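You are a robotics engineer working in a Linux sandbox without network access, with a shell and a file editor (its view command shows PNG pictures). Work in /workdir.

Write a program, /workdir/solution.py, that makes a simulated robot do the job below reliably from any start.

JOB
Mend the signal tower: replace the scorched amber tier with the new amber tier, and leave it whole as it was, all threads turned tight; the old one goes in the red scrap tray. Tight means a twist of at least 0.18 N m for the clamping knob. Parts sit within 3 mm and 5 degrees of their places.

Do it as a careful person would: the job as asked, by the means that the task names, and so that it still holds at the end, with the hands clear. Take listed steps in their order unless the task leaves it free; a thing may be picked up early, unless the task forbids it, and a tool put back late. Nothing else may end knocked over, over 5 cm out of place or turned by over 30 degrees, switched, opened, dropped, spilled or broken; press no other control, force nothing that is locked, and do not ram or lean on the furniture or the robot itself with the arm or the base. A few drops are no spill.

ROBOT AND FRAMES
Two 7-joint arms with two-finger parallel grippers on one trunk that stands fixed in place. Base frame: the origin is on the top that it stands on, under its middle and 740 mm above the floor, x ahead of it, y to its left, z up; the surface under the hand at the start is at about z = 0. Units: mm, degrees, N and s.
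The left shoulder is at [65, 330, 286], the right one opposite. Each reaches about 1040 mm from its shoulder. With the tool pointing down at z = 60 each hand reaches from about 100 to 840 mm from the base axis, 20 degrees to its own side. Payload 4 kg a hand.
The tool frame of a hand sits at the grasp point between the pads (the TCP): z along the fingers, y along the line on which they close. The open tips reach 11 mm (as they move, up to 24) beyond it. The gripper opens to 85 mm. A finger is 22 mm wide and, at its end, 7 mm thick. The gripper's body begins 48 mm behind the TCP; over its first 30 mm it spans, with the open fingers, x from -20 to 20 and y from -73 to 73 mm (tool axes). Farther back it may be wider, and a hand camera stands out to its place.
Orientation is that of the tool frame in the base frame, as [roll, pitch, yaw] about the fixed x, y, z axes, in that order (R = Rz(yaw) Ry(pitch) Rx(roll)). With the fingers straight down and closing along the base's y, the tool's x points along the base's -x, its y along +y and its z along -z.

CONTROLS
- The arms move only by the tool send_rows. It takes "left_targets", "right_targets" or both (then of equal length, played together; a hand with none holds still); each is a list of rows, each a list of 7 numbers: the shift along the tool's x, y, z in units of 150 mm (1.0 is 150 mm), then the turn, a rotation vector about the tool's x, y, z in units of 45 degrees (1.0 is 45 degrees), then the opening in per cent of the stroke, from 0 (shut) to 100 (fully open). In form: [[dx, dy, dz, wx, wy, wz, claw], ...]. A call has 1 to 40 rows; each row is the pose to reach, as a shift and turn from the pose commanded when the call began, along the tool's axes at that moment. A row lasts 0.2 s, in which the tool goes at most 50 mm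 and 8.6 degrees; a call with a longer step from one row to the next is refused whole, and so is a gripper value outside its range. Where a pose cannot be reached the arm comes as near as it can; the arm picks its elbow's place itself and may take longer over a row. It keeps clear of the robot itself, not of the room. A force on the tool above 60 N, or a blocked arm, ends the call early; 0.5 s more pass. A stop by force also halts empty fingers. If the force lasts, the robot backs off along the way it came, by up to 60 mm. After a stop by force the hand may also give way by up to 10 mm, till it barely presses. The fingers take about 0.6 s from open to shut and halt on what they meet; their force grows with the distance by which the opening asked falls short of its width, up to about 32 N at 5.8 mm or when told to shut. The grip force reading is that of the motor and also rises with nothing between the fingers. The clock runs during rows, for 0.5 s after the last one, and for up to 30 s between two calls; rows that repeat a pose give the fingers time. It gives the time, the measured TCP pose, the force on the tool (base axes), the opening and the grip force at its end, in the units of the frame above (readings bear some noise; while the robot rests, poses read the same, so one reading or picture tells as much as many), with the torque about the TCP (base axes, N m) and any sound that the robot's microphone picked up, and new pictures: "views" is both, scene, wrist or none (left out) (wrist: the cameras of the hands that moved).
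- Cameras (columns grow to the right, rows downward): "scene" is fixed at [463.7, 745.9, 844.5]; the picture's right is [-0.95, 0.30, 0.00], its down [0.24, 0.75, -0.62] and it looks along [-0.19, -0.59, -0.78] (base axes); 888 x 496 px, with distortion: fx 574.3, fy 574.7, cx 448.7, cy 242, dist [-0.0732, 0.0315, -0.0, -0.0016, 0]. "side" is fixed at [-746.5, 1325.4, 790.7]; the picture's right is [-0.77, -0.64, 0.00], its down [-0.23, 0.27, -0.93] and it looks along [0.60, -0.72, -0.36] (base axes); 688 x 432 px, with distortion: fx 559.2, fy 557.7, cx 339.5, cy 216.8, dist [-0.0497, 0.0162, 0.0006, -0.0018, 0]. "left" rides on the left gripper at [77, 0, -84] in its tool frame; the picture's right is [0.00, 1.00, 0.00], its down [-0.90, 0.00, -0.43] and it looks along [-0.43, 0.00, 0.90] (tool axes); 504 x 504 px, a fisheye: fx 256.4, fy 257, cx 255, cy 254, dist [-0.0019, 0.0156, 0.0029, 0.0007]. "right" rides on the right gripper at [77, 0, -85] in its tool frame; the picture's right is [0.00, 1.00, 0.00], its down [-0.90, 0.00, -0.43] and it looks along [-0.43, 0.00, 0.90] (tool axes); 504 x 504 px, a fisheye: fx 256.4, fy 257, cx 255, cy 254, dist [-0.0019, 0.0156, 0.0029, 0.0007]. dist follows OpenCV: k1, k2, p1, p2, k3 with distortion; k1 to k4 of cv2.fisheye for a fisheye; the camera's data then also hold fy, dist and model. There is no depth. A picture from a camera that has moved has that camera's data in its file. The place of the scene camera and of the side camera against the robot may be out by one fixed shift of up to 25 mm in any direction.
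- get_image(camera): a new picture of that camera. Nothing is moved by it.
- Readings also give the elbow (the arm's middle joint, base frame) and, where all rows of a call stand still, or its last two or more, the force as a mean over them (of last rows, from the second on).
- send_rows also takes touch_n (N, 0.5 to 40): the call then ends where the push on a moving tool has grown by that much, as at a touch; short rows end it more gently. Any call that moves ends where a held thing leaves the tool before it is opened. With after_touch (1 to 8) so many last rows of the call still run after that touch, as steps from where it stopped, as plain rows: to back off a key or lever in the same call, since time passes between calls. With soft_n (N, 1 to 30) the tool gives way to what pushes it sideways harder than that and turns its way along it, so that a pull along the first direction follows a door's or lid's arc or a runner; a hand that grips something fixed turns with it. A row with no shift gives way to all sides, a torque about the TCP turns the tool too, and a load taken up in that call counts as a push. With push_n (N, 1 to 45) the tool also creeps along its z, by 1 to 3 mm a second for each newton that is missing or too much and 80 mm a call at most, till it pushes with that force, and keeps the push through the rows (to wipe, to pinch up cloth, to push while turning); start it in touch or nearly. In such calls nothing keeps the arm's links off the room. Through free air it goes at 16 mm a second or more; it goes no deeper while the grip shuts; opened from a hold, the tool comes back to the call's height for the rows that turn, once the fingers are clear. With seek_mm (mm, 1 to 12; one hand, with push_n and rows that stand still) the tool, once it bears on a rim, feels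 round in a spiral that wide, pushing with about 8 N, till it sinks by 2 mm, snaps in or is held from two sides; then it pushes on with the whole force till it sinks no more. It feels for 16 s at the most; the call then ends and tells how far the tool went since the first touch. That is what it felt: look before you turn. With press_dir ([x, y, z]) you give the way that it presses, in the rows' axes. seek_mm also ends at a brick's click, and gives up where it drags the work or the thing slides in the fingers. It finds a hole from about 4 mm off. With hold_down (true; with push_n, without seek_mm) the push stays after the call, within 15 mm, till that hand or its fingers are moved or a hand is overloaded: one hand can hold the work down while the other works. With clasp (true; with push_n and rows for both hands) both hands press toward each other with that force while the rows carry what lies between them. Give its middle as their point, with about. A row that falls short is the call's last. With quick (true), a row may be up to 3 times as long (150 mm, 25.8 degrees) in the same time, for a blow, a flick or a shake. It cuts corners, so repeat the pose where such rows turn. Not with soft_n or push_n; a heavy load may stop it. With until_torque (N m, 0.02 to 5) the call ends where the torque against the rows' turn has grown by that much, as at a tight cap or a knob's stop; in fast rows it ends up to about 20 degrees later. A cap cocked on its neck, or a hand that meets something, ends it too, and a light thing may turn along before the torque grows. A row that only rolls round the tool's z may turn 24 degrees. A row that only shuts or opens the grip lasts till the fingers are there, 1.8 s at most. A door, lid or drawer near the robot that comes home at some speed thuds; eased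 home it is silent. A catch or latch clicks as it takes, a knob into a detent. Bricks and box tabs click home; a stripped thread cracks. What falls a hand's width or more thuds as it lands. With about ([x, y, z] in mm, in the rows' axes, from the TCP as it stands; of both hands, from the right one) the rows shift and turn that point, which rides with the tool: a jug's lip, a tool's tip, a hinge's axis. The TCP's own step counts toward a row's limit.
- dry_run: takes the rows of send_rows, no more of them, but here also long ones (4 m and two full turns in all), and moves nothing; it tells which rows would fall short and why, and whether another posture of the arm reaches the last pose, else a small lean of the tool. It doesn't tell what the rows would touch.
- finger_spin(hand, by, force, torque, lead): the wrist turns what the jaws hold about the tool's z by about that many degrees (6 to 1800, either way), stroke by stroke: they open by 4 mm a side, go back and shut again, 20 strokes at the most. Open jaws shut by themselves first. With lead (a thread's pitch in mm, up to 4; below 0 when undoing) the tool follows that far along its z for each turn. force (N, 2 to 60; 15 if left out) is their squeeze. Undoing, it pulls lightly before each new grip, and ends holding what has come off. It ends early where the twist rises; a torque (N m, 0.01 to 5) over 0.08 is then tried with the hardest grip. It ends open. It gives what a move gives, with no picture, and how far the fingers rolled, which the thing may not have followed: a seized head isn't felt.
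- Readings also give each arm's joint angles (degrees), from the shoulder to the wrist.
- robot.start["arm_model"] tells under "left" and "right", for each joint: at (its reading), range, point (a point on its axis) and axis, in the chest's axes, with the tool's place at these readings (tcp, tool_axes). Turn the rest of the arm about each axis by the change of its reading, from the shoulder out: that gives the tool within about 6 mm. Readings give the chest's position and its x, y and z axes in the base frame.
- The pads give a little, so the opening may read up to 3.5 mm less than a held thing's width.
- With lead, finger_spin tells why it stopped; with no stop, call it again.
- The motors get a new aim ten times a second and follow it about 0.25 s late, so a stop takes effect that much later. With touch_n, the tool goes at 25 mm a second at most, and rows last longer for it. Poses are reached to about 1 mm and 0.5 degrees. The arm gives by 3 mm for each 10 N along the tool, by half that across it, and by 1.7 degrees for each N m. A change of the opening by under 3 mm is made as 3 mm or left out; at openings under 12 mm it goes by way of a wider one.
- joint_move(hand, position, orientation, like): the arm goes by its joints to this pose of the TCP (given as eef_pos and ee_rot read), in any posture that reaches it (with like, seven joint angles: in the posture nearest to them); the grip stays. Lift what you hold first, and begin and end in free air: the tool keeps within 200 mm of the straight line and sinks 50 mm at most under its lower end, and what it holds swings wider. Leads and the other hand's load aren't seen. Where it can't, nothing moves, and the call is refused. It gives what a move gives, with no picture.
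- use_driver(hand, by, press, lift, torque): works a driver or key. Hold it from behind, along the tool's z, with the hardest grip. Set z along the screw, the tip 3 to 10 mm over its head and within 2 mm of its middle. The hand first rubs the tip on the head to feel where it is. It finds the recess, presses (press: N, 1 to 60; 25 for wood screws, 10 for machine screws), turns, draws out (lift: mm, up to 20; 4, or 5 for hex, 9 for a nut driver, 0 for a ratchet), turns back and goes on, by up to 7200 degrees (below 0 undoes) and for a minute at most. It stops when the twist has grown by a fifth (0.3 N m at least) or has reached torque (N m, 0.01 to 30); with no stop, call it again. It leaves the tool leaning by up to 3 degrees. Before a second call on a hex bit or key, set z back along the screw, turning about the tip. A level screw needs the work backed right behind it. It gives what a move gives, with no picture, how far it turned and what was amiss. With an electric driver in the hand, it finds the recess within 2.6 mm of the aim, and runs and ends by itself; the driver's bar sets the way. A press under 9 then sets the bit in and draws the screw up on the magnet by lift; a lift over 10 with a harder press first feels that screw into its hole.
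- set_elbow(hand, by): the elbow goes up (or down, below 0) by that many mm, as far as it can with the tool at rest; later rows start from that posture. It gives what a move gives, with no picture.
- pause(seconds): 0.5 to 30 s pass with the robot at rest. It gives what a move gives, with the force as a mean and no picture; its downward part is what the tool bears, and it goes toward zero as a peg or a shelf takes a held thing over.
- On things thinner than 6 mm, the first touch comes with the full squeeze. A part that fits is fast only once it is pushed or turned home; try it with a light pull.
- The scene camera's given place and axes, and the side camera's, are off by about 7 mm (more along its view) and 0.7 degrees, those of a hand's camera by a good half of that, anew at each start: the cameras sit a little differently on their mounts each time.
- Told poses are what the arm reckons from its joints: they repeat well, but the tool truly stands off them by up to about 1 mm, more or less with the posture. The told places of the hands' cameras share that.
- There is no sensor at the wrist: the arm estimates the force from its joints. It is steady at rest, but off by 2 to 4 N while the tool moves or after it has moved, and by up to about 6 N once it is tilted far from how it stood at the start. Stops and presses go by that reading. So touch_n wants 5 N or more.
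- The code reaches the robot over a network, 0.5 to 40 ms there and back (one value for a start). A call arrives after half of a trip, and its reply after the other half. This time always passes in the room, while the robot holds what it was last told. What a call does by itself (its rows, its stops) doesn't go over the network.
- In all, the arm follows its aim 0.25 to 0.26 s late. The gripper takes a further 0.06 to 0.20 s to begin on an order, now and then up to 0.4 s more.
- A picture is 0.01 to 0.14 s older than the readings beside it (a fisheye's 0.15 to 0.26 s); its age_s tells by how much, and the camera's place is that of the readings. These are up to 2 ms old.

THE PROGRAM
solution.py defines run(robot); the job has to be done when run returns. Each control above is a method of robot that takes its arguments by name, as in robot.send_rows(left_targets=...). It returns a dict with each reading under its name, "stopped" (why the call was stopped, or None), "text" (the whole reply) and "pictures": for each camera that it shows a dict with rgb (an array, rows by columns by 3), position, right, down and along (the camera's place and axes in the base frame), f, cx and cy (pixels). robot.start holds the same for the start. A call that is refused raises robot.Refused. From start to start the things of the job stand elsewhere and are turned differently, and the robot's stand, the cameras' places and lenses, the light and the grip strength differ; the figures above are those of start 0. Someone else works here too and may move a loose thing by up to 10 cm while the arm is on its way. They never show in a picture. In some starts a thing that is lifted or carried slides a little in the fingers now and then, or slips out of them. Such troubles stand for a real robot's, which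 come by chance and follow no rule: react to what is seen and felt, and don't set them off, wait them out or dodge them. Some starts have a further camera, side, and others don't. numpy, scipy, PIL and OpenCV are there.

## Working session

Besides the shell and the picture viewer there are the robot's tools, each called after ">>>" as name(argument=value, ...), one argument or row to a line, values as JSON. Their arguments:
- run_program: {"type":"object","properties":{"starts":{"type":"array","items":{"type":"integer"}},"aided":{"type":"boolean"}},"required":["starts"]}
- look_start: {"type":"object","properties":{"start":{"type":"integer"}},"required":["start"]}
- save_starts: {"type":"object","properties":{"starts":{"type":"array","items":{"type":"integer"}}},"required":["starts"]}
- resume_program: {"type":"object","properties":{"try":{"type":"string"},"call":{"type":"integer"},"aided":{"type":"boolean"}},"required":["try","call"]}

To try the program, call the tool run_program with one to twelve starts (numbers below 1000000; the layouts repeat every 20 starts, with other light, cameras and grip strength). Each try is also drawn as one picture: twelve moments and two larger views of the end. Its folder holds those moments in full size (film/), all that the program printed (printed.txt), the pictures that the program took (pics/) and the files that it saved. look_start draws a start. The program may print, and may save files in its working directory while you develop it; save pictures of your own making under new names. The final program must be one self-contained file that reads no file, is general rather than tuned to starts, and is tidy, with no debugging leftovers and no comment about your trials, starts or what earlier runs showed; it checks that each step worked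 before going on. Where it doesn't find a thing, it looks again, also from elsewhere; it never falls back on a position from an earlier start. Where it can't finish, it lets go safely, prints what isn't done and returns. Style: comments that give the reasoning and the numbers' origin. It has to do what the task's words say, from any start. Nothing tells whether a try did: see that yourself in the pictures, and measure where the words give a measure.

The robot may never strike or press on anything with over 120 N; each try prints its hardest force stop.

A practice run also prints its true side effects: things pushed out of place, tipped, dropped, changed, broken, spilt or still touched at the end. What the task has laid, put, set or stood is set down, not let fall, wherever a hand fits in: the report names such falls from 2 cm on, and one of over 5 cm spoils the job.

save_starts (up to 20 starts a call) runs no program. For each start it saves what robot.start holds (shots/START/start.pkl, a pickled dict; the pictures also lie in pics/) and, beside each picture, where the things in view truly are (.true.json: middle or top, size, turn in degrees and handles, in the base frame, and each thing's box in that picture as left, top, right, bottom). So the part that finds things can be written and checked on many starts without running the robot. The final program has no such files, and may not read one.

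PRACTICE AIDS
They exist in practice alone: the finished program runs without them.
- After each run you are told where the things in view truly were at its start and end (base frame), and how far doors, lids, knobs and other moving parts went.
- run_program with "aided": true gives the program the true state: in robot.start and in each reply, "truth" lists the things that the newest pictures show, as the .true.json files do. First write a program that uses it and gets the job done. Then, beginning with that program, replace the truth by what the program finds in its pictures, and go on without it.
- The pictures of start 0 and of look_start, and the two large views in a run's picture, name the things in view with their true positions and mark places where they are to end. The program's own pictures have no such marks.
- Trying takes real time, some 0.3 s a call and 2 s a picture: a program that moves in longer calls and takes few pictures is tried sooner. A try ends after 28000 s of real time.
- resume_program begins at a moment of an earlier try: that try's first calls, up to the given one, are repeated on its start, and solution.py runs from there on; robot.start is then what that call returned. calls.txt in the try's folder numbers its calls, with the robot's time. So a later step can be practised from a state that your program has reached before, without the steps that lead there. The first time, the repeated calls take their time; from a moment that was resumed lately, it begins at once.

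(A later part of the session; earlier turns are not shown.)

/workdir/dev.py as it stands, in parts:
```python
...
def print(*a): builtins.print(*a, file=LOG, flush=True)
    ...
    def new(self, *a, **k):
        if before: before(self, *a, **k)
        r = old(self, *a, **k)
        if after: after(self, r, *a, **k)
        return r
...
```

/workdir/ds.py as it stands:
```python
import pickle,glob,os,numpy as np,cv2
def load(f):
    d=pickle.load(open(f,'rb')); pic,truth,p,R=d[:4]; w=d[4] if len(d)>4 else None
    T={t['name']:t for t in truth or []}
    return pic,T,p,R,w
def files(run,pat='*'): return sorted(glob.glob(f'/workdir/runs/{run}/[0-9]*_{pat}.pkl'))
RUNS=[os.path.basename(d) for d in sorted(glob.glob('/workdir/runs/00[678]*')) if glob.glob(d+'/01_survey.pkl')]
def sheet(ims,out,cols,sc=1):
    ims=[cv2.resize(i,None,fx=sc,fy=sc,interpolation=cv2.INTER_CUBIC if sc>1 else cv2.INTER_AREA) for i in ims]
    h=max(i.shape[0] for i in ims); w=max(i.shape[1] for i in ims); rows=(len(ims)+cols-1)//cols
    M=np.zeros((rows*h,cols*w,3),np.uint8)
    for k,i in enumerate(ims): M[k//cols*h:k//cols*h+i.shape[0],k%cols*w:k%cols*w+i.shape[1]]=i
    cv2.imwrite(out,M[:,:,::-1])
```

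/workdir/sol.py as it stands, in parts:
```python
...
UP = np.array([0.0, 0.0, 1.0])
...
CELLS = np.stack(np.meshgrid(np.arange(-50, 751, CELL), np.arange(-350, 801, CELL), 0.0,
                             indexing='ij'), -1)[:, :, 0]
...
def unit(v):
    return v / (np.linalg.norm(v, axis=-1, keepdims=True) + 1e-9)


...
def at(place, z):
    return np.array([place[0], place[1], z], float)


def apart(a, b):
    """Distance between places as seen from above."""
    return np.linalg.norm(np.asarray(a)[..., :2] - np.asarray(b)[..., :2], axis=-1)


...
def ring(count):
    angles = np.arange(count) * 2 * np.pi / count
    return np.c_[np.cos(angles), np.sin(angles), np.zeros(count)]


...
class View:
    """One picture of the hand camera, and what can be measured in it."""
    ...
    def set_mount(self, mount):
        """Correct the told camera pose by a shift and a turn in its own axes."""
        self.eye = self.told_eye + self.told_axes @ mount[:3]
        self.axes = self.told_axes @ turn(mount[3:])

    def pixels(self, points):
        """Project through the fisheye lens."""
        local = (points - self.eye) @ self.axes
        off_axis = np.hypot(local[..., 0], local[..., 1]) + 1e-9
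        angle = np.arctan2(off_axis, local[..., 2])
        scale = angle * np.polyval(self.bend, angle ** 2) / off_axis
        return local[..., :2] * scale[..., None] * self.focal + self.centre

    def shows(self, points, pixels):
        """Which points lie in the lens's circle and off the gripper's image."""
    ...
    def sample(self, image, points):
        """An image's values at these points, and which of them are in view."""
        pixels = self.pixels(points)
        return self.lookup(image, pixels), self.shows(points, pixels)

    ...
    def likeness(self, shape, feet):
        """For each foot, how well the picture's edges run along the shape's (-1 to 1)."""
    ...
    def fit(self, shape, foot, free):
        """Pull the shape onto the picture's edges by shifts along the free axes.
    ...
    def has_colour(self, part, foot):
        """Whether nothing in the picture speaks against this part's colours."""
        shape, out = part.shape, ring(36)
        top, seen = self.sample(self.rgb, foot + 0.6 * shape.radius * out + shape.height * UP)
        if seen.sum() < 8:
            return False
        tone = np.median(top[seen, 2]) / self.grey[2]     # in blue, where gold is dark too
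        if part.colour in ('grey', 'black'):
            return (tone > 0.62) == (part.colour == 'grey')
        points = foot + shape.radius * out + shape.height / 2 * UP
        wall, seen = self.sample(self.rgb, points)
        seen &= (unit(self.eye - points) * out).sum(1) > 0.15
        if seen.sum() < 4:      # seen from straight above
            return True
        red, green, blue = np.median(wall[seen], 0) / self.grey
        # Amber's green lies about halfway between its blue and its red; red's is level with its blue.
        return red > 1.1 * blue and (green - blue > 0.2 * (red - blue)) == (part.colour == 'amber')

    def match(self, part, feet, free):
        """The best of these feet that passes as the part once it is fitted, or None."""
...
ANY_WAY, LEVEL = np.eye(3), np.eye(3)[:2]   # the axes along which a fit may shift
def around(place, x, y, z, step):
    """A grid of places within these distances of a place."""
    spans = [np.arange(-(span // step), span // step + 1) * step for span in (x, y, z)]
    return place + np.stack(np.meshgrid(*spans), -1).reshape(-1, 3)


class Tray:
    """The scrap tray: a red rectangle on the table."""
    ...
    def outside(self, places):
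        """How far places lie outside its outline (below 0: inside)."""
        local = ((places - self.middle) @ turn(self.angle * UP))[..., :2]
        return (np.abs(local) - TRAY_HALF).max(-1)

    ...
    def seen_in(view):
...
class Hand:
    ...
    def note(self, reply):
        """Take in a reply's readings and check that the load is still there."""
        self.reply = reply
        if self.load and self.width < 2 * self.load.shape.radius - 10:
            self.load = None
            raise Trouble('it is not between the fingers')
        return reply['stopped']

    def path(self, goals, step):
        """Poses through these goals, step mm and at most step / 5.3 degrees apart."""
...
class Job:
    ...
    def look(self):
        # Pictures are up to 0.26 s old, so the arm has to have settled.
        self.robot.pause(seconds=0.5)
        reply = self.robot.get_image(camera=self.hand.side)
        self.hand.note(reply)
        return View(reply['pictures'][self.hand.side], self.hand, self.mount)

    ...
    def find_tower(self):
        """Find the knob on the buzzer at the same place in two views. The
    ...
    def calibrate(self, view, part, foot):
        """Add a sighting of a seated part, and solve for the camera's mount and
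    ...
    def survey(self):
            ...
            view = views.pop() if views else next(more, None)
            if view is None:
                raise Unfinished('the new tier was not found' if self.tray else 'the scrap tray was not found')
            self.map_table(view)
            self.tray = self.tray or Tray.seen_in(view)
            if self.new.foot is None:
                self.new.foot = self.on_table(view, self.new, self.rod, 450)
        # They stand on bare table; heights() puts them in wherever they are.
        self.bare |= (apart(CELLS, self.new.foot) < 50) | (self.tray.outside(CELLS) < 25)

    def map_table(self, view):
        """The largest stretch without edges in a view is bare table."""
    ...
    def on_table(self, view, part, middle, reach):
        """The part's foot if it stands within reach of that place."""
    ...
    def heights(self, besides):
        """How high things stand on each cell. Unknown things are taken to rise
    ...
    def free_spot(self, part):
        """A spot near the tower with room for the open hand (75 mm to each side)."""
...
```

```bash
        if part is self.knob and self.is_on_rod(part):
            self.unscrew()
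        hand.load = part
        hand.grip(0)
        if hand.width > 2 * part.shape.radius + 3:
            hand.release()
            raise Trouble('the fingers met something else')
        # Gently at first: a part that is caught on something must not be torn off.
        if hand.go(hand.place + 12 * UP, step=4, touch_n=15):
            hand.release()
            raise Trouble('it does not come away')
        hand.rise()

    def reach_tower(self, part):
        hand = self.hand
        height = part.seat + part.hold
        hand.travel(at(self.rod, CARRY), HOME_YAW - 110 * (part is self.knob), part.lean)
        hand.go(at(self.rod, min(height + 40, CARRY)), step=25)
        if hand.go(at(self.rod, height), step=5, touch_n=10):
            raise Trouble('the fingers met something on the way down')
        view = self.look()
        foot = self.on_rod(view, part)
        if foot is not None and (part is not self.knob or foot[2] < part.seat + 3):
            self.calibrate(view, part, foot)
        hand.go(at(self.rod, height))

    def reach_table(self, part):
        """Close in on a loose part, looking at each stage whether it is still there."""
        hand = self.hand
        yaw, lean = self.plan_grip(part, part.foot)
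        hold = part.hold if lean == part.lean else max(part.hold, 25)    # a leaning fingertip dips lower
        hand.travel(at(part.foot, CARRY), yaw, lean)
        for above, slack in ((60, 10), (0, 4)):
            for _ in range(4):
                options = dict(step=25) if above else dict(step=5, touch_n=10)
                if hand.go(part.foot + (hold + above) * UP, **options):
                    raise Trouble('the fingers met something on the way down')
                foot = self.on_table(self.look(), part, part.foot, 18)
                if foot is None:
                    raise Trouble('it is no longer where it was')
                moved, part.foot = apart(foot, part.foot), foot
                if moved > slack:
                    raise Trouble('it has moved')
                if moved < 1.5:
                    break

    def unscrew(self):
        # The thread has a 1 mm pitch and about six turns; one call makes two.
        self.tight = False
        for _ in range(8):
            stopped = self.hand.spin(by=-1800, force=25, torque=0.6, lead=-1)
            if self.hand.width < 2 * KNOB.radius + 4:   # it ends shut only on what has come off
                return
            if stopped:
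                raise Trouble(stopped)
        raise Unfinished('the knob does not come off its thread')

    def lower(self, foot, level):
        """Lower the held part until it bears on something, and give its foot then."""
        self.hand.go(self.hand.place + (level - 5 - foot[2]) * UP, step=5, touch_n=8)
        return self.in_hand()

    def set_down(self, spot):
        """Stand the held part on a spot, letting go only once it bears on the surface."""
        hand, part = self.hand, self.hand.load
        part.foot = spot
        hand.travel(at(spot, CARRY), *self.plan_grip(part, spot, [hand.lean]))
        view = self.look()
        self.take_stock(view)
        if any(apart(other.foot, spot) < other.shape.radius + 45 for other in self.loose()):
            raise Trouble('something has been put on its spot')
        # Go fast only to a height that clears any part, and the tray's rim.
        hand.go(hand.place + (at(spot, 55) - self.in_hand(view)), step=25)
        foot = self.lower(self.in_hand(), spot[2])
        if foot[2] > spot[2] + 5:
            raise Trouble('something is under it')
        part.foot = at(foot, spot[2])
        hand.release()

    def park(self, part):
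        self.set_down(self.free_spot(part))

    def scrap(self, part):
        self.take_stock(self.look_from(at(self.rod, CARRY), HOME_YAW, self.hand.lean))
        self.set_down(at(self.tray.middle, TRAY_FLOOR))

    def aims(self):
        """Bring the held part's bore over the rod, 10 mm above its tip, and give
        its foot. A bore finds the rod from 2 mm off, so further tries feel round it by that much."""
        hand, part = self.hand, self.hand.load
        part.foot = at(self.rod, part.seat)
        hand.travel(at(self.rod, CARRY), HOME_YAW, hand.lean)
        for offset in [np.zeros(3)] * 2 + list(2 * ring(5)):
            aim = at(self.rod + offset, ROD_TIP + 10)
            for _ in range(4):
                foot = self.in_hand()
                if apart(foot, aim) < 0.6 and abs(foot[2] - aim[2]) < 3:
                    break
                hand.go(hand.place + aim - foot, step=15)
            yield aim
            hand.go(hand.place + 12 * UP, step=10)
        raise Trouble('it does not go onto the rod')

    def stack(self, part):
        for foot in self.aims():
            foot = self.lower(foot, part.seat)
            if part.seat + 3 < foot[2] < ROD_TIP - 3:   # on the rod, so it only stuck on the way
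                foot = self.lower(foot, part.seat)
            if foot[2] < part.seat + 3:
                return self.hand.release()
            if foot[2] < ROD_TIP - 3:
                raise Trouble('it sticks on the rod')

    def screw_on(self, knob):
        hand = self.hand
        if abs(hand.lean) > 5:      # it can be spun only in an upright hand
            return self.park(knob)
        for foot in self.aims():
            self.lower(foot, knob.seat)
            # Before the jaws open for the next stroke, the thread has to hold
            # the knob: turn it in under a light push, and try it with a pull.
            hand.go(hand.place, HOME_YAW - 220, push_n=5)
            if hand.go(hand.place + 7 * UP, step=1.5, touch_n=12):
                break
            hand.go(hand.place + 5 * UP, HOME_YAW)
        hand.go(hand.place - 1 * UP)
        hand.load = None
        for _ in range(6):
            stopped = hand.spin(by=1800, force=20, torque=TIGHT, lead=1)
            if stopped:
                self.tight = 'twist' in stopped
                break
        hand.release()

    # ------------------------------------------------------------ the steps

    def is_parked(self, part):
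        return not self.is_on_rod(part) and self.tray.outside(part.foot) > 0

    def is_scrapped(self, part):
        return self.tray.outside(part.foot) < -part.shape.radius

    def is_seated(self, part):
        return self.is_on_rod(part) and part.foot[2] < part.seat + 3

    def is_tight(self, knob):
        return self.tight and self.is_seated(knob)

    def move(self, part, put, arrived):
        """Take the part and put it, until it is seen to have arrived."""
        for attempt in range(TRIES + 1):
            try:
                if not self.hand.load:
                    self.find(part)
                    if arrived(part):
                        return
                if attempt < TRIES:
                    if not self.hand.load:
                        self.take(part)
                    put(part)
            except (Trouble, self.robot.Refused) as trouble:
                print(f'{part.name}: {trouble}')
                self.recover(isinstance(trouble, (OutOfReach, self.robot.Refused)))
        raise Unfinished(f'the {part.name} did not get to its place')

    def recover(self, straighten):
        try:
            self.hand.rise()
            if straighten:
                self.hand.straighten(self.rod)
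        except (Trouble, self.robot.Refused) as trouble:
            print(f'on the way up: {trouble}')

    def prepare(self):
        """Take the right hand out of the left one's way, and go to look."""
        right = Hand(self.robot, 'right')
        right.go((420, -200, 460), -30)
        right.go((330, -520, 450), -70)
        self.hand.note(right.reply)
        self.hand.straighten(LOOKOUTS[0])
        self.survey()

    def withdraw(self):
        """Set down what is still held, and take the hand up and clear."""
        for _ in range(3):
            try:
                if self.hand.load:
                    self.park(self.hand.load)
                return self.hand.rise(HIGH - 50)
            except (Trouble, Unfinished, self.robot.Refused) as trouble:
                print(f'while withdrawing: {trouble}')
                self.recover(True)


def run(robot):
    job = Job(robot)
    steps = [('take the knob off', job.knob, job.park, job.is_parked),
             ('take the buzzer off', job.buzzer, job.park, job.is_parked),
             ('take the red tier off', job.red, job.park, job.is_parked),
             ('put the scorched tier into the tray', job.old, job.scrap, job.is_scrapped),
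             ('put the new amber tier on', job.new, job.stack, job.is_seated),
             ('put the red tier back', job.red, job.stack, job.is_seated),
             ('put the buzzer back', job.buzzer, job.stack, job.is_seated),
             ('screw the knob tight', job.knob, job.screw_on, job.is_tight)]
    try:
        job.prepare()
        while steps:
            job.move(*steps[0][1:])
            steps.pop(0)
        print('The tower is mended, and the scorched tier is in the tray.')
    except (Unfinished, Trouble, robot.Refused) as reason:
        print(f'Stopped: {reason}. Not done: ' + '; '.join(step[0] for step in steps) + '.')
    job.withdraw()
E
cat > dev.py <<'E'


# ======================= dev hooks =======================
import pickle, builtins, time, traceback
LOG = open('log.txt', 'w')
def print(*a): builtins.print(*a, file=LOG, flush=True)
np.set_printoptions(precision=1, suppress=True, linewidth=200)
TR = {}; ST = dict(n=0, job=None)
TN = {'new amber tier': 'amber tier'}
def tf(part):
    t = TR.get(TN.get(part.name, part.name))
    if not t: return None, None
    return np.array([*t['centre'][:2], t['centre'][2] - t['size'][2] / 2]), t['tilt']
def cmp(part, foot):
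    f, tilt = tf(part)
    if f is None: return f'{foot}'
    return f'{foot} err {None if foot is None else foot - f}' + (f' TILT {tilt}' if tilt > 1 else '') + (f' true {f}' if foot is None else '')
def wrap(cls, name, after=None, before=None):
    old = getattr(cls, name)
    def new(self, *a, **k):
        if before: before(self, *a, **k)
        r = old(self, *a, **k)
        if after: after(self, r, *a, **k)
        return r
    setattr(cls, name, new)
def now(j): return f"[{j.hand.reply['time']:.0f}s #{ST['n']}]"
def _look(j, v):
    ST['n'] += 1; r = j.hand.reply
    for t in r.get('truth') or []: TR[t['name']] = t
    import inspect
    tag = inspect.stack()[2].function; tag = inspect.stack()[3].function if tag in ('look_from', 'in_hand') else tag
    if tag == 'new': tag = inspect.stack()[4].function
    pickle.dump((r['pictures']['left'], r.get('truth'), j.hand.place, j.hand.axes, j.hand.width, j.mount, j.hand.load and j.hand.load.name), open(f"{ST['n']:03d}_{tag}.pkl", 'wb'))
wrap(Job, 'look', _look)
wrap(Job, 'find_tower', lambda j, r: print(now(j), 'tower', j.rod, len(r)))
wrap(Job, 'calibrate', lambda j, r, v, p, f: print('   cal', p.name[:6], cmp(p, f), 'mount', np.round(j.mount, 2).tolist(), 'rod', j.rod[:2]))
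def _survey(j, r):
    print(now(j), 'survey tray', j.tray.middle, j.tray.angle, 'new', cmp(j.new, j.new.foot))
    cv2.imwrite('map.png', cv2.resize(np.clip(255 - 3 * j.heights(None) - 40 * (j.heights(None) > 0), 0, 255).astype(np.uint8)[::-1, ::-1], None, fx=2, fy=2, interpolation=0))
wrap(Job, 'survey', _survey)
wrap(Job, 'find', lambda j, r, p: print(now(j), 'found', p.name, cmp(p, p.foot)))
wrap(Job, 'plan_grip', lambda j, r, p, f, *a: print('   plan', p.name[:6], f, r))
wrap(Job, 'in_hand', lambda j, r, *a: print('   hand', now(j), cmp(j.hand.load, r), 'rel', r - j.hand.place, 'w', j.hand.width))
wrap(Job, 'take', lambda j, r, p: print(now(j), 'took', p.name, j.hand.width, j.hand.reply['left_joint angles']))
wrap(Job, 'take_stock', lambda j, r, v: print('   stock', j.tray.middle[:2], [(p.name[:6], cmp(p, p.foot)) for p in j.loose() if tf(p)[0] is not None and apart(tf(p)[0], p.foot) > 3]))
wrap(Hand, 'spin', lambda h, r, **k: print('   spin', h.reply['time'], h.place, h.width, h.reply.get('fingers rolled'), r, h.yaw))
def _go(h, r, place, *a, **k):
    if r or 'push_n' in k: print('   go', k, 'to', place, 'at', h.place, 'F', h.reply['left_contact_force'], 'T', h.reply['left_torque'], (h.reply['stopped'] or '')[:50])
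wrap(Hand, 'go', _go)
_run = run
def run(robot):
    for t in robot.start.get('truth') or []: TR[t['name']] = t
    t0 = time.process_time()
    try: _run(robot)
    except Exception: print(traceback.format_exc()); builtins.print('CRASH')
    print('cpu', time.process_time() - t0)
    L = open('log.txt').read().split('\n')
    builtins.print('\n'.join(l[:150] for l in L if l and not l.startswith((' ', '[', 'cpu')))[-600:])
E
cat sol.py dev.py > solution.py; python3 -c "
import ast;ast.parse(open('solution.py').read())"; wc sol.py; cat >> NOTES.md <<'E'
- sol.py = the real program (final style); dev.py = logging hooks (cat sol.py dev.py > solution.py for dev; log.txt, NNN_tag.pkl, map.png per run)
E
```

```text
  948  5579 45197 sol.py
```

```bash
cd /workdir && cat > t1.py <<'E'
from sol import *
from ds import *
import time
np.set_printoptions(precision=1,suppress=True,linewidth=170)
class H:
    def __init__(s,p,R,w): s.place,s.axes,s.width=p,R,w; s.load=None
class Rb: start={}
ims=[]
for run in [r for r in RUNS if r>'007'][::2]:
    j=Job(Rb()); V=[]
    for f in files(run)[:4]:
        pic,T,p,R,w=load(f); V.append(View(pic,H(p,R,w),j.mount))
    t0=time.time()
    j.lookouts=lambda: iter(V[:2]); j.find_tower(); r0=j.rod.copy()
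    for v in V[1:]:
        v.set_mount(j.mount)
        foot=v.match(j.knob,around(at(j.rod,160),16,16,16,2),ANY_WAY)
        if foot is not None: j.calibrate(v,j.knob,foot)
    for v in V: v.set_mount(j.mount); j.map_table(v)
    trs=[Tray.seen_in(v) for v in V]; j.tray=[t for t in trs if t][0]
    am=[j.on_table(v,j.new,j.rod,450) for v in V]
    _,T,_,_,_=load(files(run)[0])
    print(run,r0,j.rod,len(j.sightings),j.mount,[t and (t.middle[:2]-T['red scrap tray']['top'][:2]).tolist()+[t.angle] for t in trs],[a if a is None else (a-T['amber tier']['centre'])[:2] for a in am],round(time.time()-t0))
    j.new.foot=[a for a in am if a is not None][0]
    j.bare |= (apart(CELLS, j.new.foot) < 50) | (j.tray.outside(CELLS) < 25)
    h=j.heights(None); im=np.clip(255-0.7*h-60*(h>0),0,255).astype(np.uint8); im=np.dstack([im]*3)
    for p in (j.knob,j.buzzer,j.red):
        p.foot=j.free_spot(p); im[apart(CELLS,p.foot)<p.shape.radius]=(255,0,0)
    ims.append(im[::-1,::-1])
sheet(ims,'v/a.png',3,2.5)
E
python3 t1.py
```

```text
007_start1 [365. 226.   0.] [365.3 229.5   0. ] 2 [ 0.9 -2.3 -0.3  0.   0.  -0. ] [[0.0, 0.0, 0], [0.0, 0.0, 0], [0.0, 0.0, 0], [0.0, 0.0, 0]] [array([-0. , -0.7]), array([0.5, 0.2]), array([0.7, 1.8]), array([1.2, 2.4])] 18
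007_start18 [368. 382.   0.] [364.8 380.1   0. ] 2 [-1.7  0.   5.1  0.  -0.   0. ] [[0.0, 0.0, 0], [5.0, 0.0, 0], [5.0, 0.0, 0], [0.0, 0.0, 0]] [array([2.1, 0.1]), array([1.8, 0.4]), None, array([ 0.4, -0.1])] 18
007_start3 [365.  281.5   0. ] [364.9 281.2   0. ] 3 [-0.7  2.4 -0.9 -0.   0.   0. ] [[-5.0, -5.0, 0], [0.0, -5.0, 0], [-5.0, 0.0, 0], [0.0, 0.0, 0]] [array([-1.3, -1.2]), None, array([-1.7,  3.5]), array([1. , 4.5])] 20
008_start10016 [363.5 227.5   0. ] [365.4 229.7   0. ] 3 [ 1.4 -1.8  8.   0.   0.  -0. ] [[0.0, -5.0, 0], [0.0, -5.0, 0], [0.0, 0.0, 0], [5.0, 0.0, 0]] [array([-1.3, -3.9]), array([-0. , -1.8]), array([-2.3,  1.5]), array([-0.5,  2.1])] 20
008_start11017 [366.5 280.    0. ] [364.7 279.6   0. ] 2 [-1.7 -0.5  1.9  0.  -0.   0. ] [[-5.0, 0.0, 0], [0.0, 0.0, 0], [0.0, 5.0, 0], [5.0, 0.0, 0]] [array([-3.8, -0.4]), array([-2.4, -1.5]), array([0.2, 2.6]), array([ 3. , -0.6])] 21
008_start2007 [369.5 178.    0. ] [366.2 180.7   0. ] 2 [-2.9 -2.3 -2.9  0.  -0.   0. ] [[-5.0, 0.0, 0], [0.0, 0.0, 0], [0.0, 0.0, 0], [0.0, 0.0, 0]] [array([-1.5, -0.3]), array([1.7, 0.4]), array([2.2, 2.5]), array([3.7, 1.9])] 21
008_start4009 [366.5 182.5   0. ] [364.3 180.6   0. ] 3 [-2.1  1.4  0.6 -0.  -0.   0. ] [[0.0, -5.0, 0], [0.0, -5.0, 0], [0.0, 0.0, 0], [0.0, 0.0, 0]] [array([-1.5, -2.1]), array([ 1.3, -0.5]), array([-4.7, -0.9]), array([-4.5,  1.6])] 20
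008_start6011 [366.5 181.    0. ] [366.1 180.1   0. ] 2 [ 0.1 -0.8 -1.7  0.   0.  -0. ] [[0.0, 5.0, 0], [5.0, 0.0, 0], [0.0, 0.0, 0], [0.0, 0.0, 0]] [array([0.9, 3.2]), array([1.7, 0.4]), array([2.1, 1.8]), array([ 2.2, -0.3])] 20
008_start8014 [368. 229.   0.] [364.6 229.8   0. ] 3 [-2.9 -1.   1.1  0.  -0.   0. ] [[0.0, -5.0, 0], [0.0, 0.0, 0], [0.0, 0.0, 0], [0.0, 0.0, 0]] [array([-3.5,  0.2]), array([-1.2, -0.6]), array([-3.2,  2. ]), array([-1.2,  3. ])] 20
```

View /workdir/v/a.png

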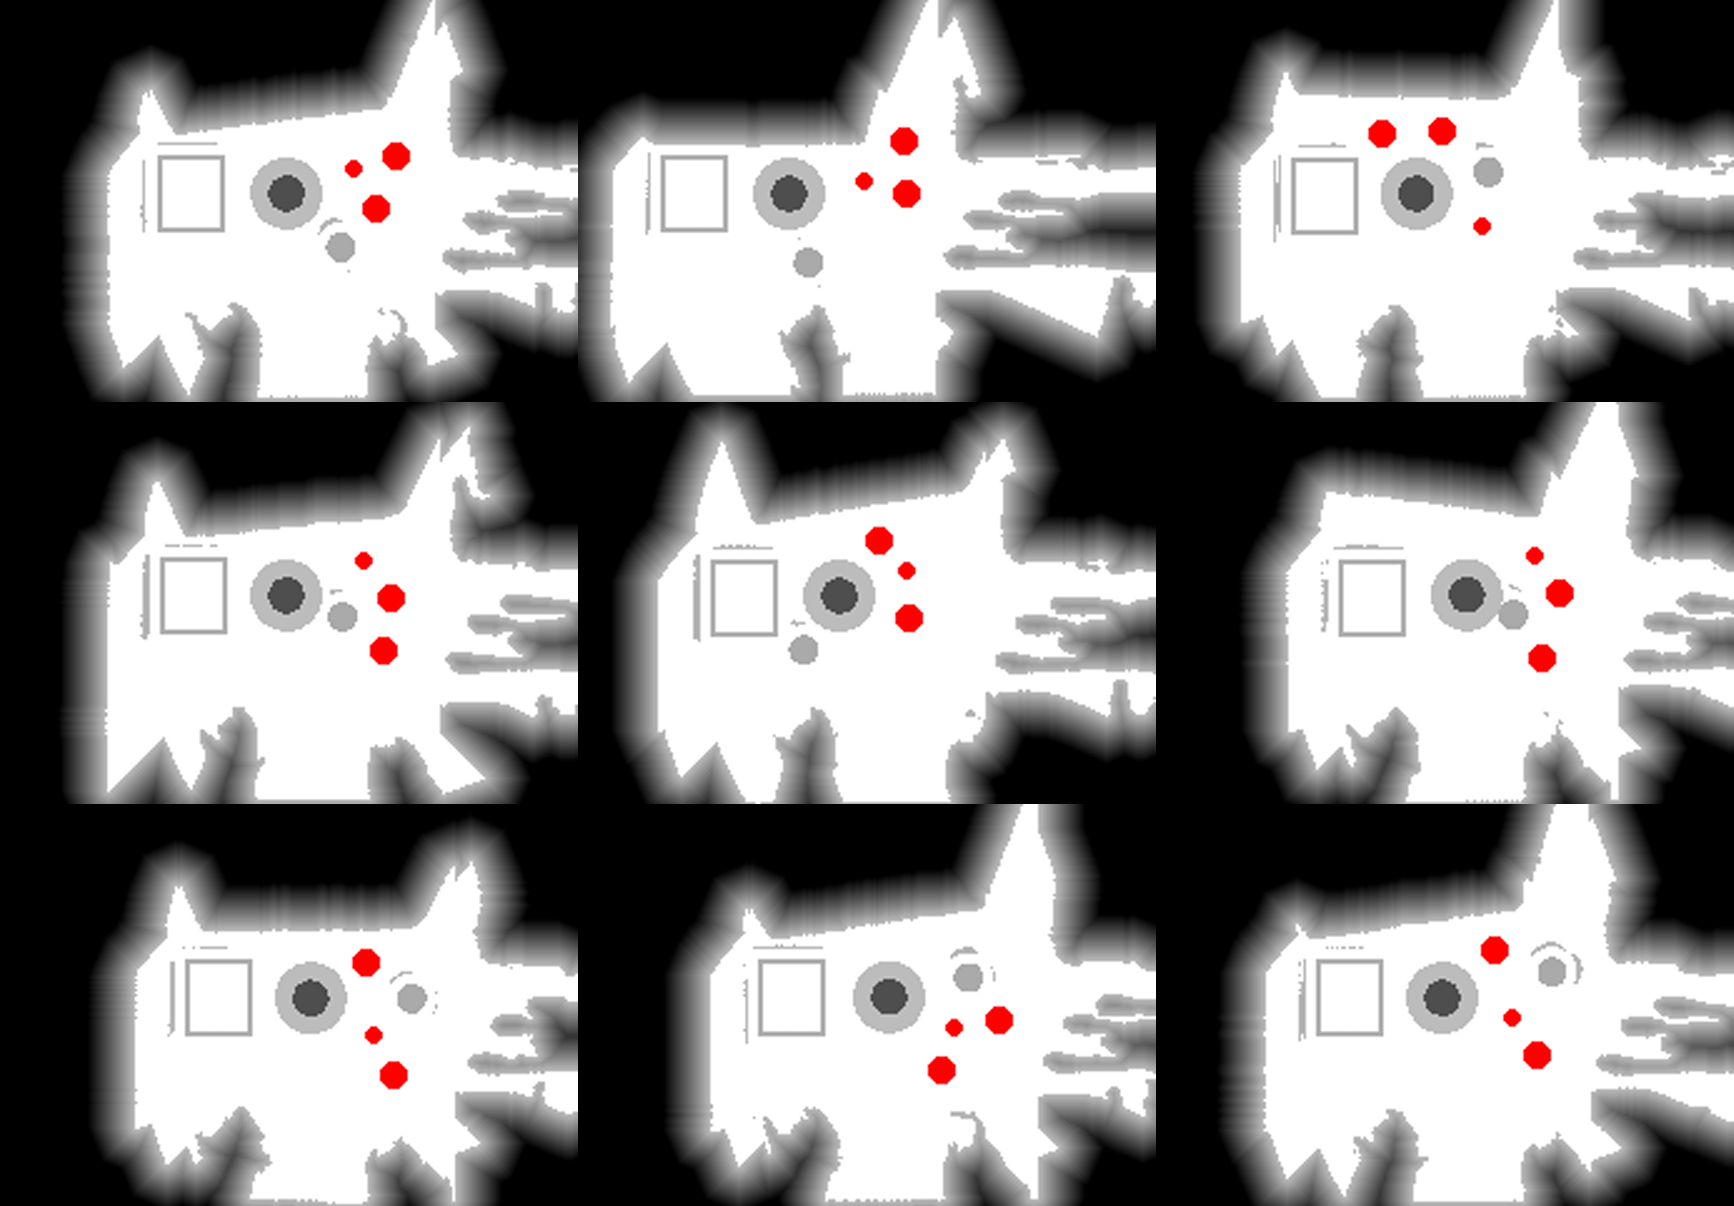

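```bash
cd /workdir && cat > t2.py <<'E'
from sol import *
from ds import *
import collections,pickle
np.set_printoptions(precision=2,suppress=True,linewidth=170)
M=pickle.load(open('v/mounts.pkl','rb'))
class H:
    def __init__(s,p,R,w): s.place,s.axes,s.width=p,R,w; s.load=None
class Rb: start={}
j=Job(Rb()); PN={'clamping knob':j.knob,'buzzer':j.buzzer,'red tier':j.red,'amber tier':j.new,'scorched amber tier':j.old}
def tfoot(t): return np.array([*t['centre'][:2],t['centre'][2]-t['size'][2]/2])
E=collections.defaultdict(list)
for run in M:
    for f in files(run):
        b=os.path.basename(f)[3:-4]
        if b.startswith(('held','spun','tq','around')): continue
        pic,T,p,R,w=load(f); v=View(pic,H(p,R,w),M[run])
        if 'green tier' not in T: continue
        tw=tfoot(T['green tier']); on=[(t['centre'][2],n) for n,t in T.items() if n in PN and apart(tfoot(t),tw)<5]
        for n,part in PN.items():
            if n not in T: continue
            f0=tfoot(T[n]); rod=apart(f0,tw)<5
            if rod and max(on)[1]!=n: continue
            top=f0+part.shape.height*UP+ring(12)*part.shape.radius
            if not v.shows(top,v.pixels(top)).all() or unit(v.eye-f0)[2]<0.6: continue
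            if not rod and min(apart(f0+(v.eye-f0)*z/v.eye[2],tw) for z in(36,70,100,130,160))<60: continue
            feet=around(f0+[.7,.7,0],6,6,0,1.5 if rod else 3); s=v.likeness(part.shape,feet)
            foot,q=v.fit(part.shape,feet[s.argmax()],ANY_WAY if rod else LEVEL)
            tp,seen=v.sample(v.rgb,foot+0.6*part.shape.radius*ring(36)+part.shape.height*UP)
            E[n,rod].append([s.max(),q,np.median(tp[:,2])/v.grey[2],v.has_colour(part,foot),apart(foot,f0),np.linalg.norm(v.eye-f0)])
for k in sorted(E):
    a=np.array(E[k]); print(k,len(a),'like',np.percentile(a[:,0],[0,5,50]),'q',np.percentile(a[:,1],[0,5,50]),'tone',np.percentile(a[:,2],[0,5,50,90,100]),'col',a[:,3].mean().round(2),'err',np.percentile(a[:,4],[50,95,100]))
E
python3 t2.py
```

```text
('amber tier', np.False_) 82 like [-0.03  0.77  0.9 ] q [0.04 0.72 0.88] tone [0.21 0.22 0.31 0.53 1.03] col 1.0 err [1.62 5.56 8.67]
('amber tier', np.True_) 28 like [0.9  0.91 0.93] q [0.92 0.96 1.  ] tone [0.29 0.3  0.38 0.39 0.41] col 1.0 err [0.67 1.05 1.17]
('buzzer', np.False_) 63 like [0.53 0.57 0.67] q [0.36 0.41 0.7 ] tone [0.81 0.9  1.12 1.18 1.25] col 1.0 err [1.11 2.78 5.76]
('buzzer', np.True_) 42 like [0.48 0.49 0.58] q [0.52 0.54 0.63] tone [1.07 1.08 1.12 1.15 1.22] col 1.0 err [0.7  1.65 1.88]
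('clamping knob', np.False_) 83 like [0.65 0.69 0.76] q [0.16 0.46 0.63] tone [0.26 0.28 0.35 0.57 0.65] col 0.99 err [1.33 3.16 5.21]
('clamping knob', np.True_) 70 like [0.64 0.67 0.74] q [0.49 0.52 0.58] tone [0.23 0.25 0.34 0.63 0.66] col 0.89 err [1.09 2.19 2.97]
('red tier', np.False_) 43 like [0.03 0.79 0.89] q [0.01 0.41 0.83] tone [0.22 0.25 0.33 0.69 1.29] col 0.95 err [0.98 7.88 8.8 ]
('red tier', np.True_) 42 like [0.82 0.84 0.87] q [0.75 0.78 0.83] tone [0.3  0.3  0.32 0.33 0.34] col 1.0 err [0.66 1.6  4.16]
('scorched amber tier', np.False_) 122 like [0.72 0.79 0.86] q [0.57 0.65 0.86] tone [0.26 0.28 0.32 0.38 0.46] col 1.0 err [1.3  2.27 2.53]
('scorched amber tier', np.True_) 14 like [0.9  0.91 0.93] q [0.97 0.97 1.  ] tone [0.31 0.32 0.38 0.39 0.41] col 1.0 err [1.11 3.31 4.75]
```

```bash
cd /workdir && python3 - <<'E'
s=open('sol.py').read()
s=s.replace("""            return (tone > 0.62) == (part.colour == 'grey')""","""            return (tone > 0.74) == (part.colour == 'grey')    # glare lifts black to 0.65 at most""")
s=s.replace("(apart(CELLS, self.new.foot) < 50) | (self.tray.outside(CELLS) < 25)","(apart(CELLS, self.new.foot) < 65) | (self.tray.outside(CELLS) < 35)")
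open('sol.py','w').write(s)
E
cat sol.py dev.py > solution.py
```

```text
(no output)
```

>>> run_program(
  starts=[1005,3008,9015,10016],
  aided=true,
)

```text
start 1005: the program ran to its end; ended at 10 s after 7 calls; force stops 0; side effects: none; picture: runs/009_start1005/film.png
truly, at the start (base frame, mm): green tier middle [365.0, 180.0, 54.0], turned -90.0 degrees; amber tier middle [248.0, 31.0, 18.0], turned -2.0 degrees; red tier middle [365.0, 180.0, 126.0], turned -90.0 degrees; buzzer middle [365.0, 180.0, 152.0], turned -90.0 degrees; clamping knob middle [365.0, 180.0, 172.0], turned -90.0 degrees; scorched amber tier middle [365.0, 180.0, 90.0], turned -90.0 degrees; red scrap tray top [365.0, 370.0, 4.0], turned -90.0 degrees; tower leaflet middle [611.0, 142.0, 133.0], turned -91.0 degrees; blue plug middle [232.0, -165.0, 6.0], turned 180.0 degrees; red plug middle [308.0, -205.0, 6.0], turned 180.0 degrees; black plug middle [346.0, -275.0, 6.0], turned 180.0 degrees
truly, at the end (base frame, mm): green tier middle [365.0, 180.0, 54.0], turned -90.0 degrees; amber tier middle [248.0, 31.0, 18.0], turned -2.0 degrees; red tier middle [365.0, 180.0, 126.0], turned -90.0 degrees; buzzer middle [365.0, 180.0, 152.0], turned -90.0 degrees; clamping knob middle [365.0, 180.0, 172.0], turned -90.0 degrees; scorched amber tier middle [365.0, 180.0, 90.0], turned -90.0 degrees; red scrap tray top [365.0, 370.0, 4.0], turned -90.0 degrees; tower leaflet middle [611.0, 142.0, 133.0], turned -91.0 degrees; scrap tray middle [365.0, 370.0, 15.0], turned -90.0 degrees
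CRASH
Traceback (most recent call last):
KeyError: 'left_eef_pos'

start 3008: the program ran to its end; ended at 10 s after 7 calls; force stops 0; side effects: none; picture: runs/009_start3008/film.png
truly, at the start (base frame, mm): green tier middle [365.0, 280.0, 54.0], turned -90.0 degrees; amber tier middle [386.0, 124.0, 18.0], turned 69.0 degrees; red tier middle [365.0, 280.0, 126.0], turned -90.0 degrees; buzzer middle [365.0, 280.0, 152.0], turned -90.0 degrees; clamping knob middle [365.0, 280.0, 172.0], turned -90.0 degrees; scorched amber tier middle [365.0, 280.0, 90.0], turned -90.0 degrees; red scrap tray top [365.0, 470.0, 4.0], turned -90.0 degrees; scrap tray middle [365.0, 470.0, 15.0], turned -90.0 degrees; tower leaflet middle [603.0, 192.0, 133.0], turned -102.0 degrees
truly, at the end (base frame, mm): green tier middle [365.0, 280.0, 54.0], turned -90.0 degrees; amber tier middle [386.0, 124.0, 18.0], turned 69.0 degrees; red tier middle [365.0, 280.0, 126.0], turned -90.0 degrees; buzzer middle [365.0, 280.0, 152.0], turned -90.0 degrees; clamping knob middle [365.0, 280.0, 172.0], turned -90.0 degrees; scorched amber tier middle [365.0, 280.0, 90.0], turned -90.0 degrees; red scrap tray top [365.0, 470.0, 4.0], turned -90.0 degrees; tower leaflet middle [603.0, 192.0, 133.0], turned -102.0 degrees
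CRASH
Traceback (most recent call last):
KeyError: 'left_eef_pos'

start 9015: the program ran to its end; ended at 21 s after 7 calls; force stops 0; side effects: none; picture: runs/009_start9015/film.png
truly, at the start (base frame, mm): green tier middle [365.0, 180.0, 54.0], turned -90.0 degrees; amber tier middle [331.0, 42.0, 18.0], turned 154.0 degrees; red tier middle [365.0, 180.0, 126.0], turned -90.0 degrees; buzzer middle [365.0, 180.0, 152.0], turned -90.0 degrees; clamping knob middle [365.0, 180.0, 172.0], turned -90.0 degrees; scorched amber tier middle [365.0, 180.0, 90.0], turned -90.0 degrees; red scrap tray top [365.0, 370.0, 4.0], turned -90.0 degrees; scrap tray middle [365.0, 370.0, 15.0], turned -90.0 degrees; tower leaflet middle [592.0, 286.0, 133.0], turned -81.0 degrees
truly, at the end (base frame, mm): green tier middle [365.0, 180.0, 54.0], turned -90.0 degrees; amber tier middle [331.0, 42.0, 18.0], turned 154.0 degrees; red tier middle [365.0, 180.0, 126.0], turned -90.0 degrees; buzzer middle [365.0, 180.0, 152.0], turned -90.0 degrees; clamping knob middle [365.0, 180.0, 172.0], turned -90.0 degrees; scorched amber tier middle [365.0, 180.0, 90.0], turned -90.0 degrees; red scrap tray top [365.0, 370.0, 4.0], turned -90.0 degrees; tower leaflet middle [592.0, 286.0, 133.0], turned -81.0 degrees; scrap tray middle [365.0, 370.0, 15.0], turned -90.0 degrees
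CRASH
Traceback (most recent call last):
KeyError: 'left_eef_pos'

start 10016: the program ran to its end; ended at 9 s after 7 calls; force stops 0; side effects: none; picture: runs/009_start10016/film.png
truly, at the start (base frame, mm): green tier middle [365.0, 230.0, 54.0], turned -90.0 degrees; amber tier middle [324.0, 121.0, 18.0], turned -46.0 degrees; red tier middle [365.0, 230.0, 126.0], turned -90.0 degrees; buzzer middle [365.0, 230.0, 152.0], turned -90.0 degrees; clamping knob middle [365.0, 230.0, 172.0], turned -90.0 degrees; scorched amber tier middle [365.0, 230.0, 90.0], turned -90.0 degrees; red scrap tray top [365.0, 420.0, 4.0], turned -90.0 degrees; scrap tray middle [365.0, 420.0, 15.0], turned -90.0 degrees; red tape gun middle [304.0, 754.0, 29.0], turned 10.0 degrees
truly, at the end (base frame, mm): green tier middle [365.0, 230.0, 54.0], turned -90.0 degrees; amber tier middle [324.0, 121.0, 18.0], turned -46.0 degrees; red tier middle [365.0, 230.0, 126.0], turned -90.0 degrees; buzzer middle [365.0, 230.0, 152.0], turned -90.0 degrees; clamping knob middle [365.0, 230.0, 172.0], turned -90.0 degrees; scorched amber tier middle [365.0, 230.0, 90.0], turned -90.0 degrees; red scrap tray top [365.0, 420.0, 4.0], turned -90.0 degrees; tower leaflet middle [606.0, 232.0, 133.0], turned -83.0 degrees; scrap tray middle [365.0, 420.0, 15.0], turned -90.0 degrees
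CRASH
Traceback (most recent call last):
KeyError: 'left_eef_pos'
```

```bash
cd /workdir && python3 - <<'E'
s=open('sol.py').read()
s=s.replace("""        self.robot.pause(seconds=0.5)
        reply = self.robot.get_image(camera=self.hand.side)
        self.hand.note(reply)
        return View(reply['pictures'][self.hand.side], self.hand, self.mount)""","""        self.hand.note(self.robot.pause(seconds=0.5))
        return View(self.robot.get_image(camera='left')['pictures']['left'], self.hand, self.mount)""")
open('sol.py','w').write(s)
d=open('dev.py').read()
d=d.replace("r = j.hand.reply\n    for t","r = ST['img']\n    for t")
d=d.replace("_run = run\n","""class Proxy:
    def __init__(s, robot): s._r = robot
    def __getattr__(s, k): return getattr(s._r, k)
    def get_image(s, **k):
        ST['img'] = s._r.get_image(**k); return ST['img']
_run = run
""").replace("try: _run(robot)","try: _run(Proxy(robot))")
open('dev.py','w').write(d)
E
cat sol.py dev.py > solution.py
```

```text
(no output)
```

>>> run_program(
  starts=[1005,3008],
  aided=true,
)

```text
start 1005: the program ran to its end; ended at 793 s after 360 calls; force stops 0; side effects: none; picture: runs/010_start1005/film.png
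truly, at the start (base frame, mm): green tier middle [365.0, 180.0, 54.0], turned -90.0 degrees; amber tier middle [248.0, 31.0, 18.0], turned -2.0 degrees; red tier middle [365.0, 180.0, 126.0], turned -90.0 degrees; buzzer middle [365.0, 180.0, 152.0], turned -90.0 degrees; clamping knob middle [365.0, 180.0, 172.0], turned -90.0 degrees; scorched amber tier middle [365.0, 180.0, 90.0], turned -90.0 degrees; red scrap tray top [365.0, 370.0, 4.0], turned -90.0 degrees; tower leaflet middle [611.0, 142.0, 133.0], turned -91.0 degrees; blue plug middle [232.0, -165.0, 6.0], turned 180.0 degrees; red plug middle [308.0, -205.0, 6.0], turned 180.0 degrees; black plug middle [346.0, -275.0, 6.0], turned 180.0 degrees
truly, at the end (base frame, mm): green tier middle [365.0, 180.0, 54.0], turned -90.0 degrees; amber tier middle [364.0, 180.0, 90.0], turned -3.0 degrees; red tier middle [365.0, 180.0, 126.0], turned -90.0 degrees; buzzer middle [365.0, 181.0, 152.0], turned -79.0 degrees; clamping knob middle [365.0, 180.0, 172.0], turned -20.0 degrees; scorched amber tier middle [365.0, 371.0, 22.0], turned -60.0 degrees; red scrap tray top [365.0, 370.0, 4.0], turned -90.0 degrees; tower leaflet middle [611.0, 142.0, 133.0], turned -91.0 degrees; scrap tray middle [365.0, 370.0, 15.0], turned -90.0 degrees
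buzzer: it is no longer where it was
buzzer: it is no longer where it was
buzzer: it is no longer where it was
buzzer: it is no longer where it was
buzzer: it is no longer where it was
The tower is mended, and the scorched tier is in the tray.

start 3008: the program ran to its end; ended at 699 s after 272 calls; force stops 0; side effects: none; picture: runs/010_start3008/film.png
truly, at the start (base frame, mm): green tier middle [365.0, 280.0, 54.0], turned -90.0 degrees; amber tier middle [386.0, 124.0, 18.0], turned 69.0 degrees; red tier middle [365.0, 280.0, 126.0], turned -90.0 degrees; buzzer middle [365.0, 280.0, 152.0], turned -90.0 degrees; clamping knob middle [365.0, 280.0, 172.0], turned -90.0 degrees; scorched amber tier middle [365.0, 280.0, 90.0], turned -90.0 degrees; red scrap tray top [365.0, 470.0, 4.0], turned -90.0 degrees; scrap tray middle [365.0, 470.0, 15.0], turned -90.0 degrees; tower leaflet middle [603.0, 192.0, 133.0], turned -102.0 degrees
truly, at the end (base frame, mm): green tier middle [364.0, 280.0, 54.0], turned -90.0 degrees; amber tier middle [365.0, 281.0, 90.0], turned 79.0 degrees; red tier middle [365.0, 281.0, 126.0], turned -89.0 degrees; buzzer middle [365.0, 281.0, 152.0], turned -90.0 degrees; clamping knob middle [365.0, 280.0, 172.0], turned 167.0 degrees; scorched amber tier middle [364.0, 470.0, 22.0], turned -60.0 degrees; red scrap tray top [365.0, 470.0, 4.0], turned -90.0 degrees; tower leaflet middle [603.0, 192.0, 133.0], turned -102.0 degrees; scrap tray middle [365.0, 470.0, 15.0], turned -90.0 degrees
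The tower is mended, and the scorched tier is in the tray.
```

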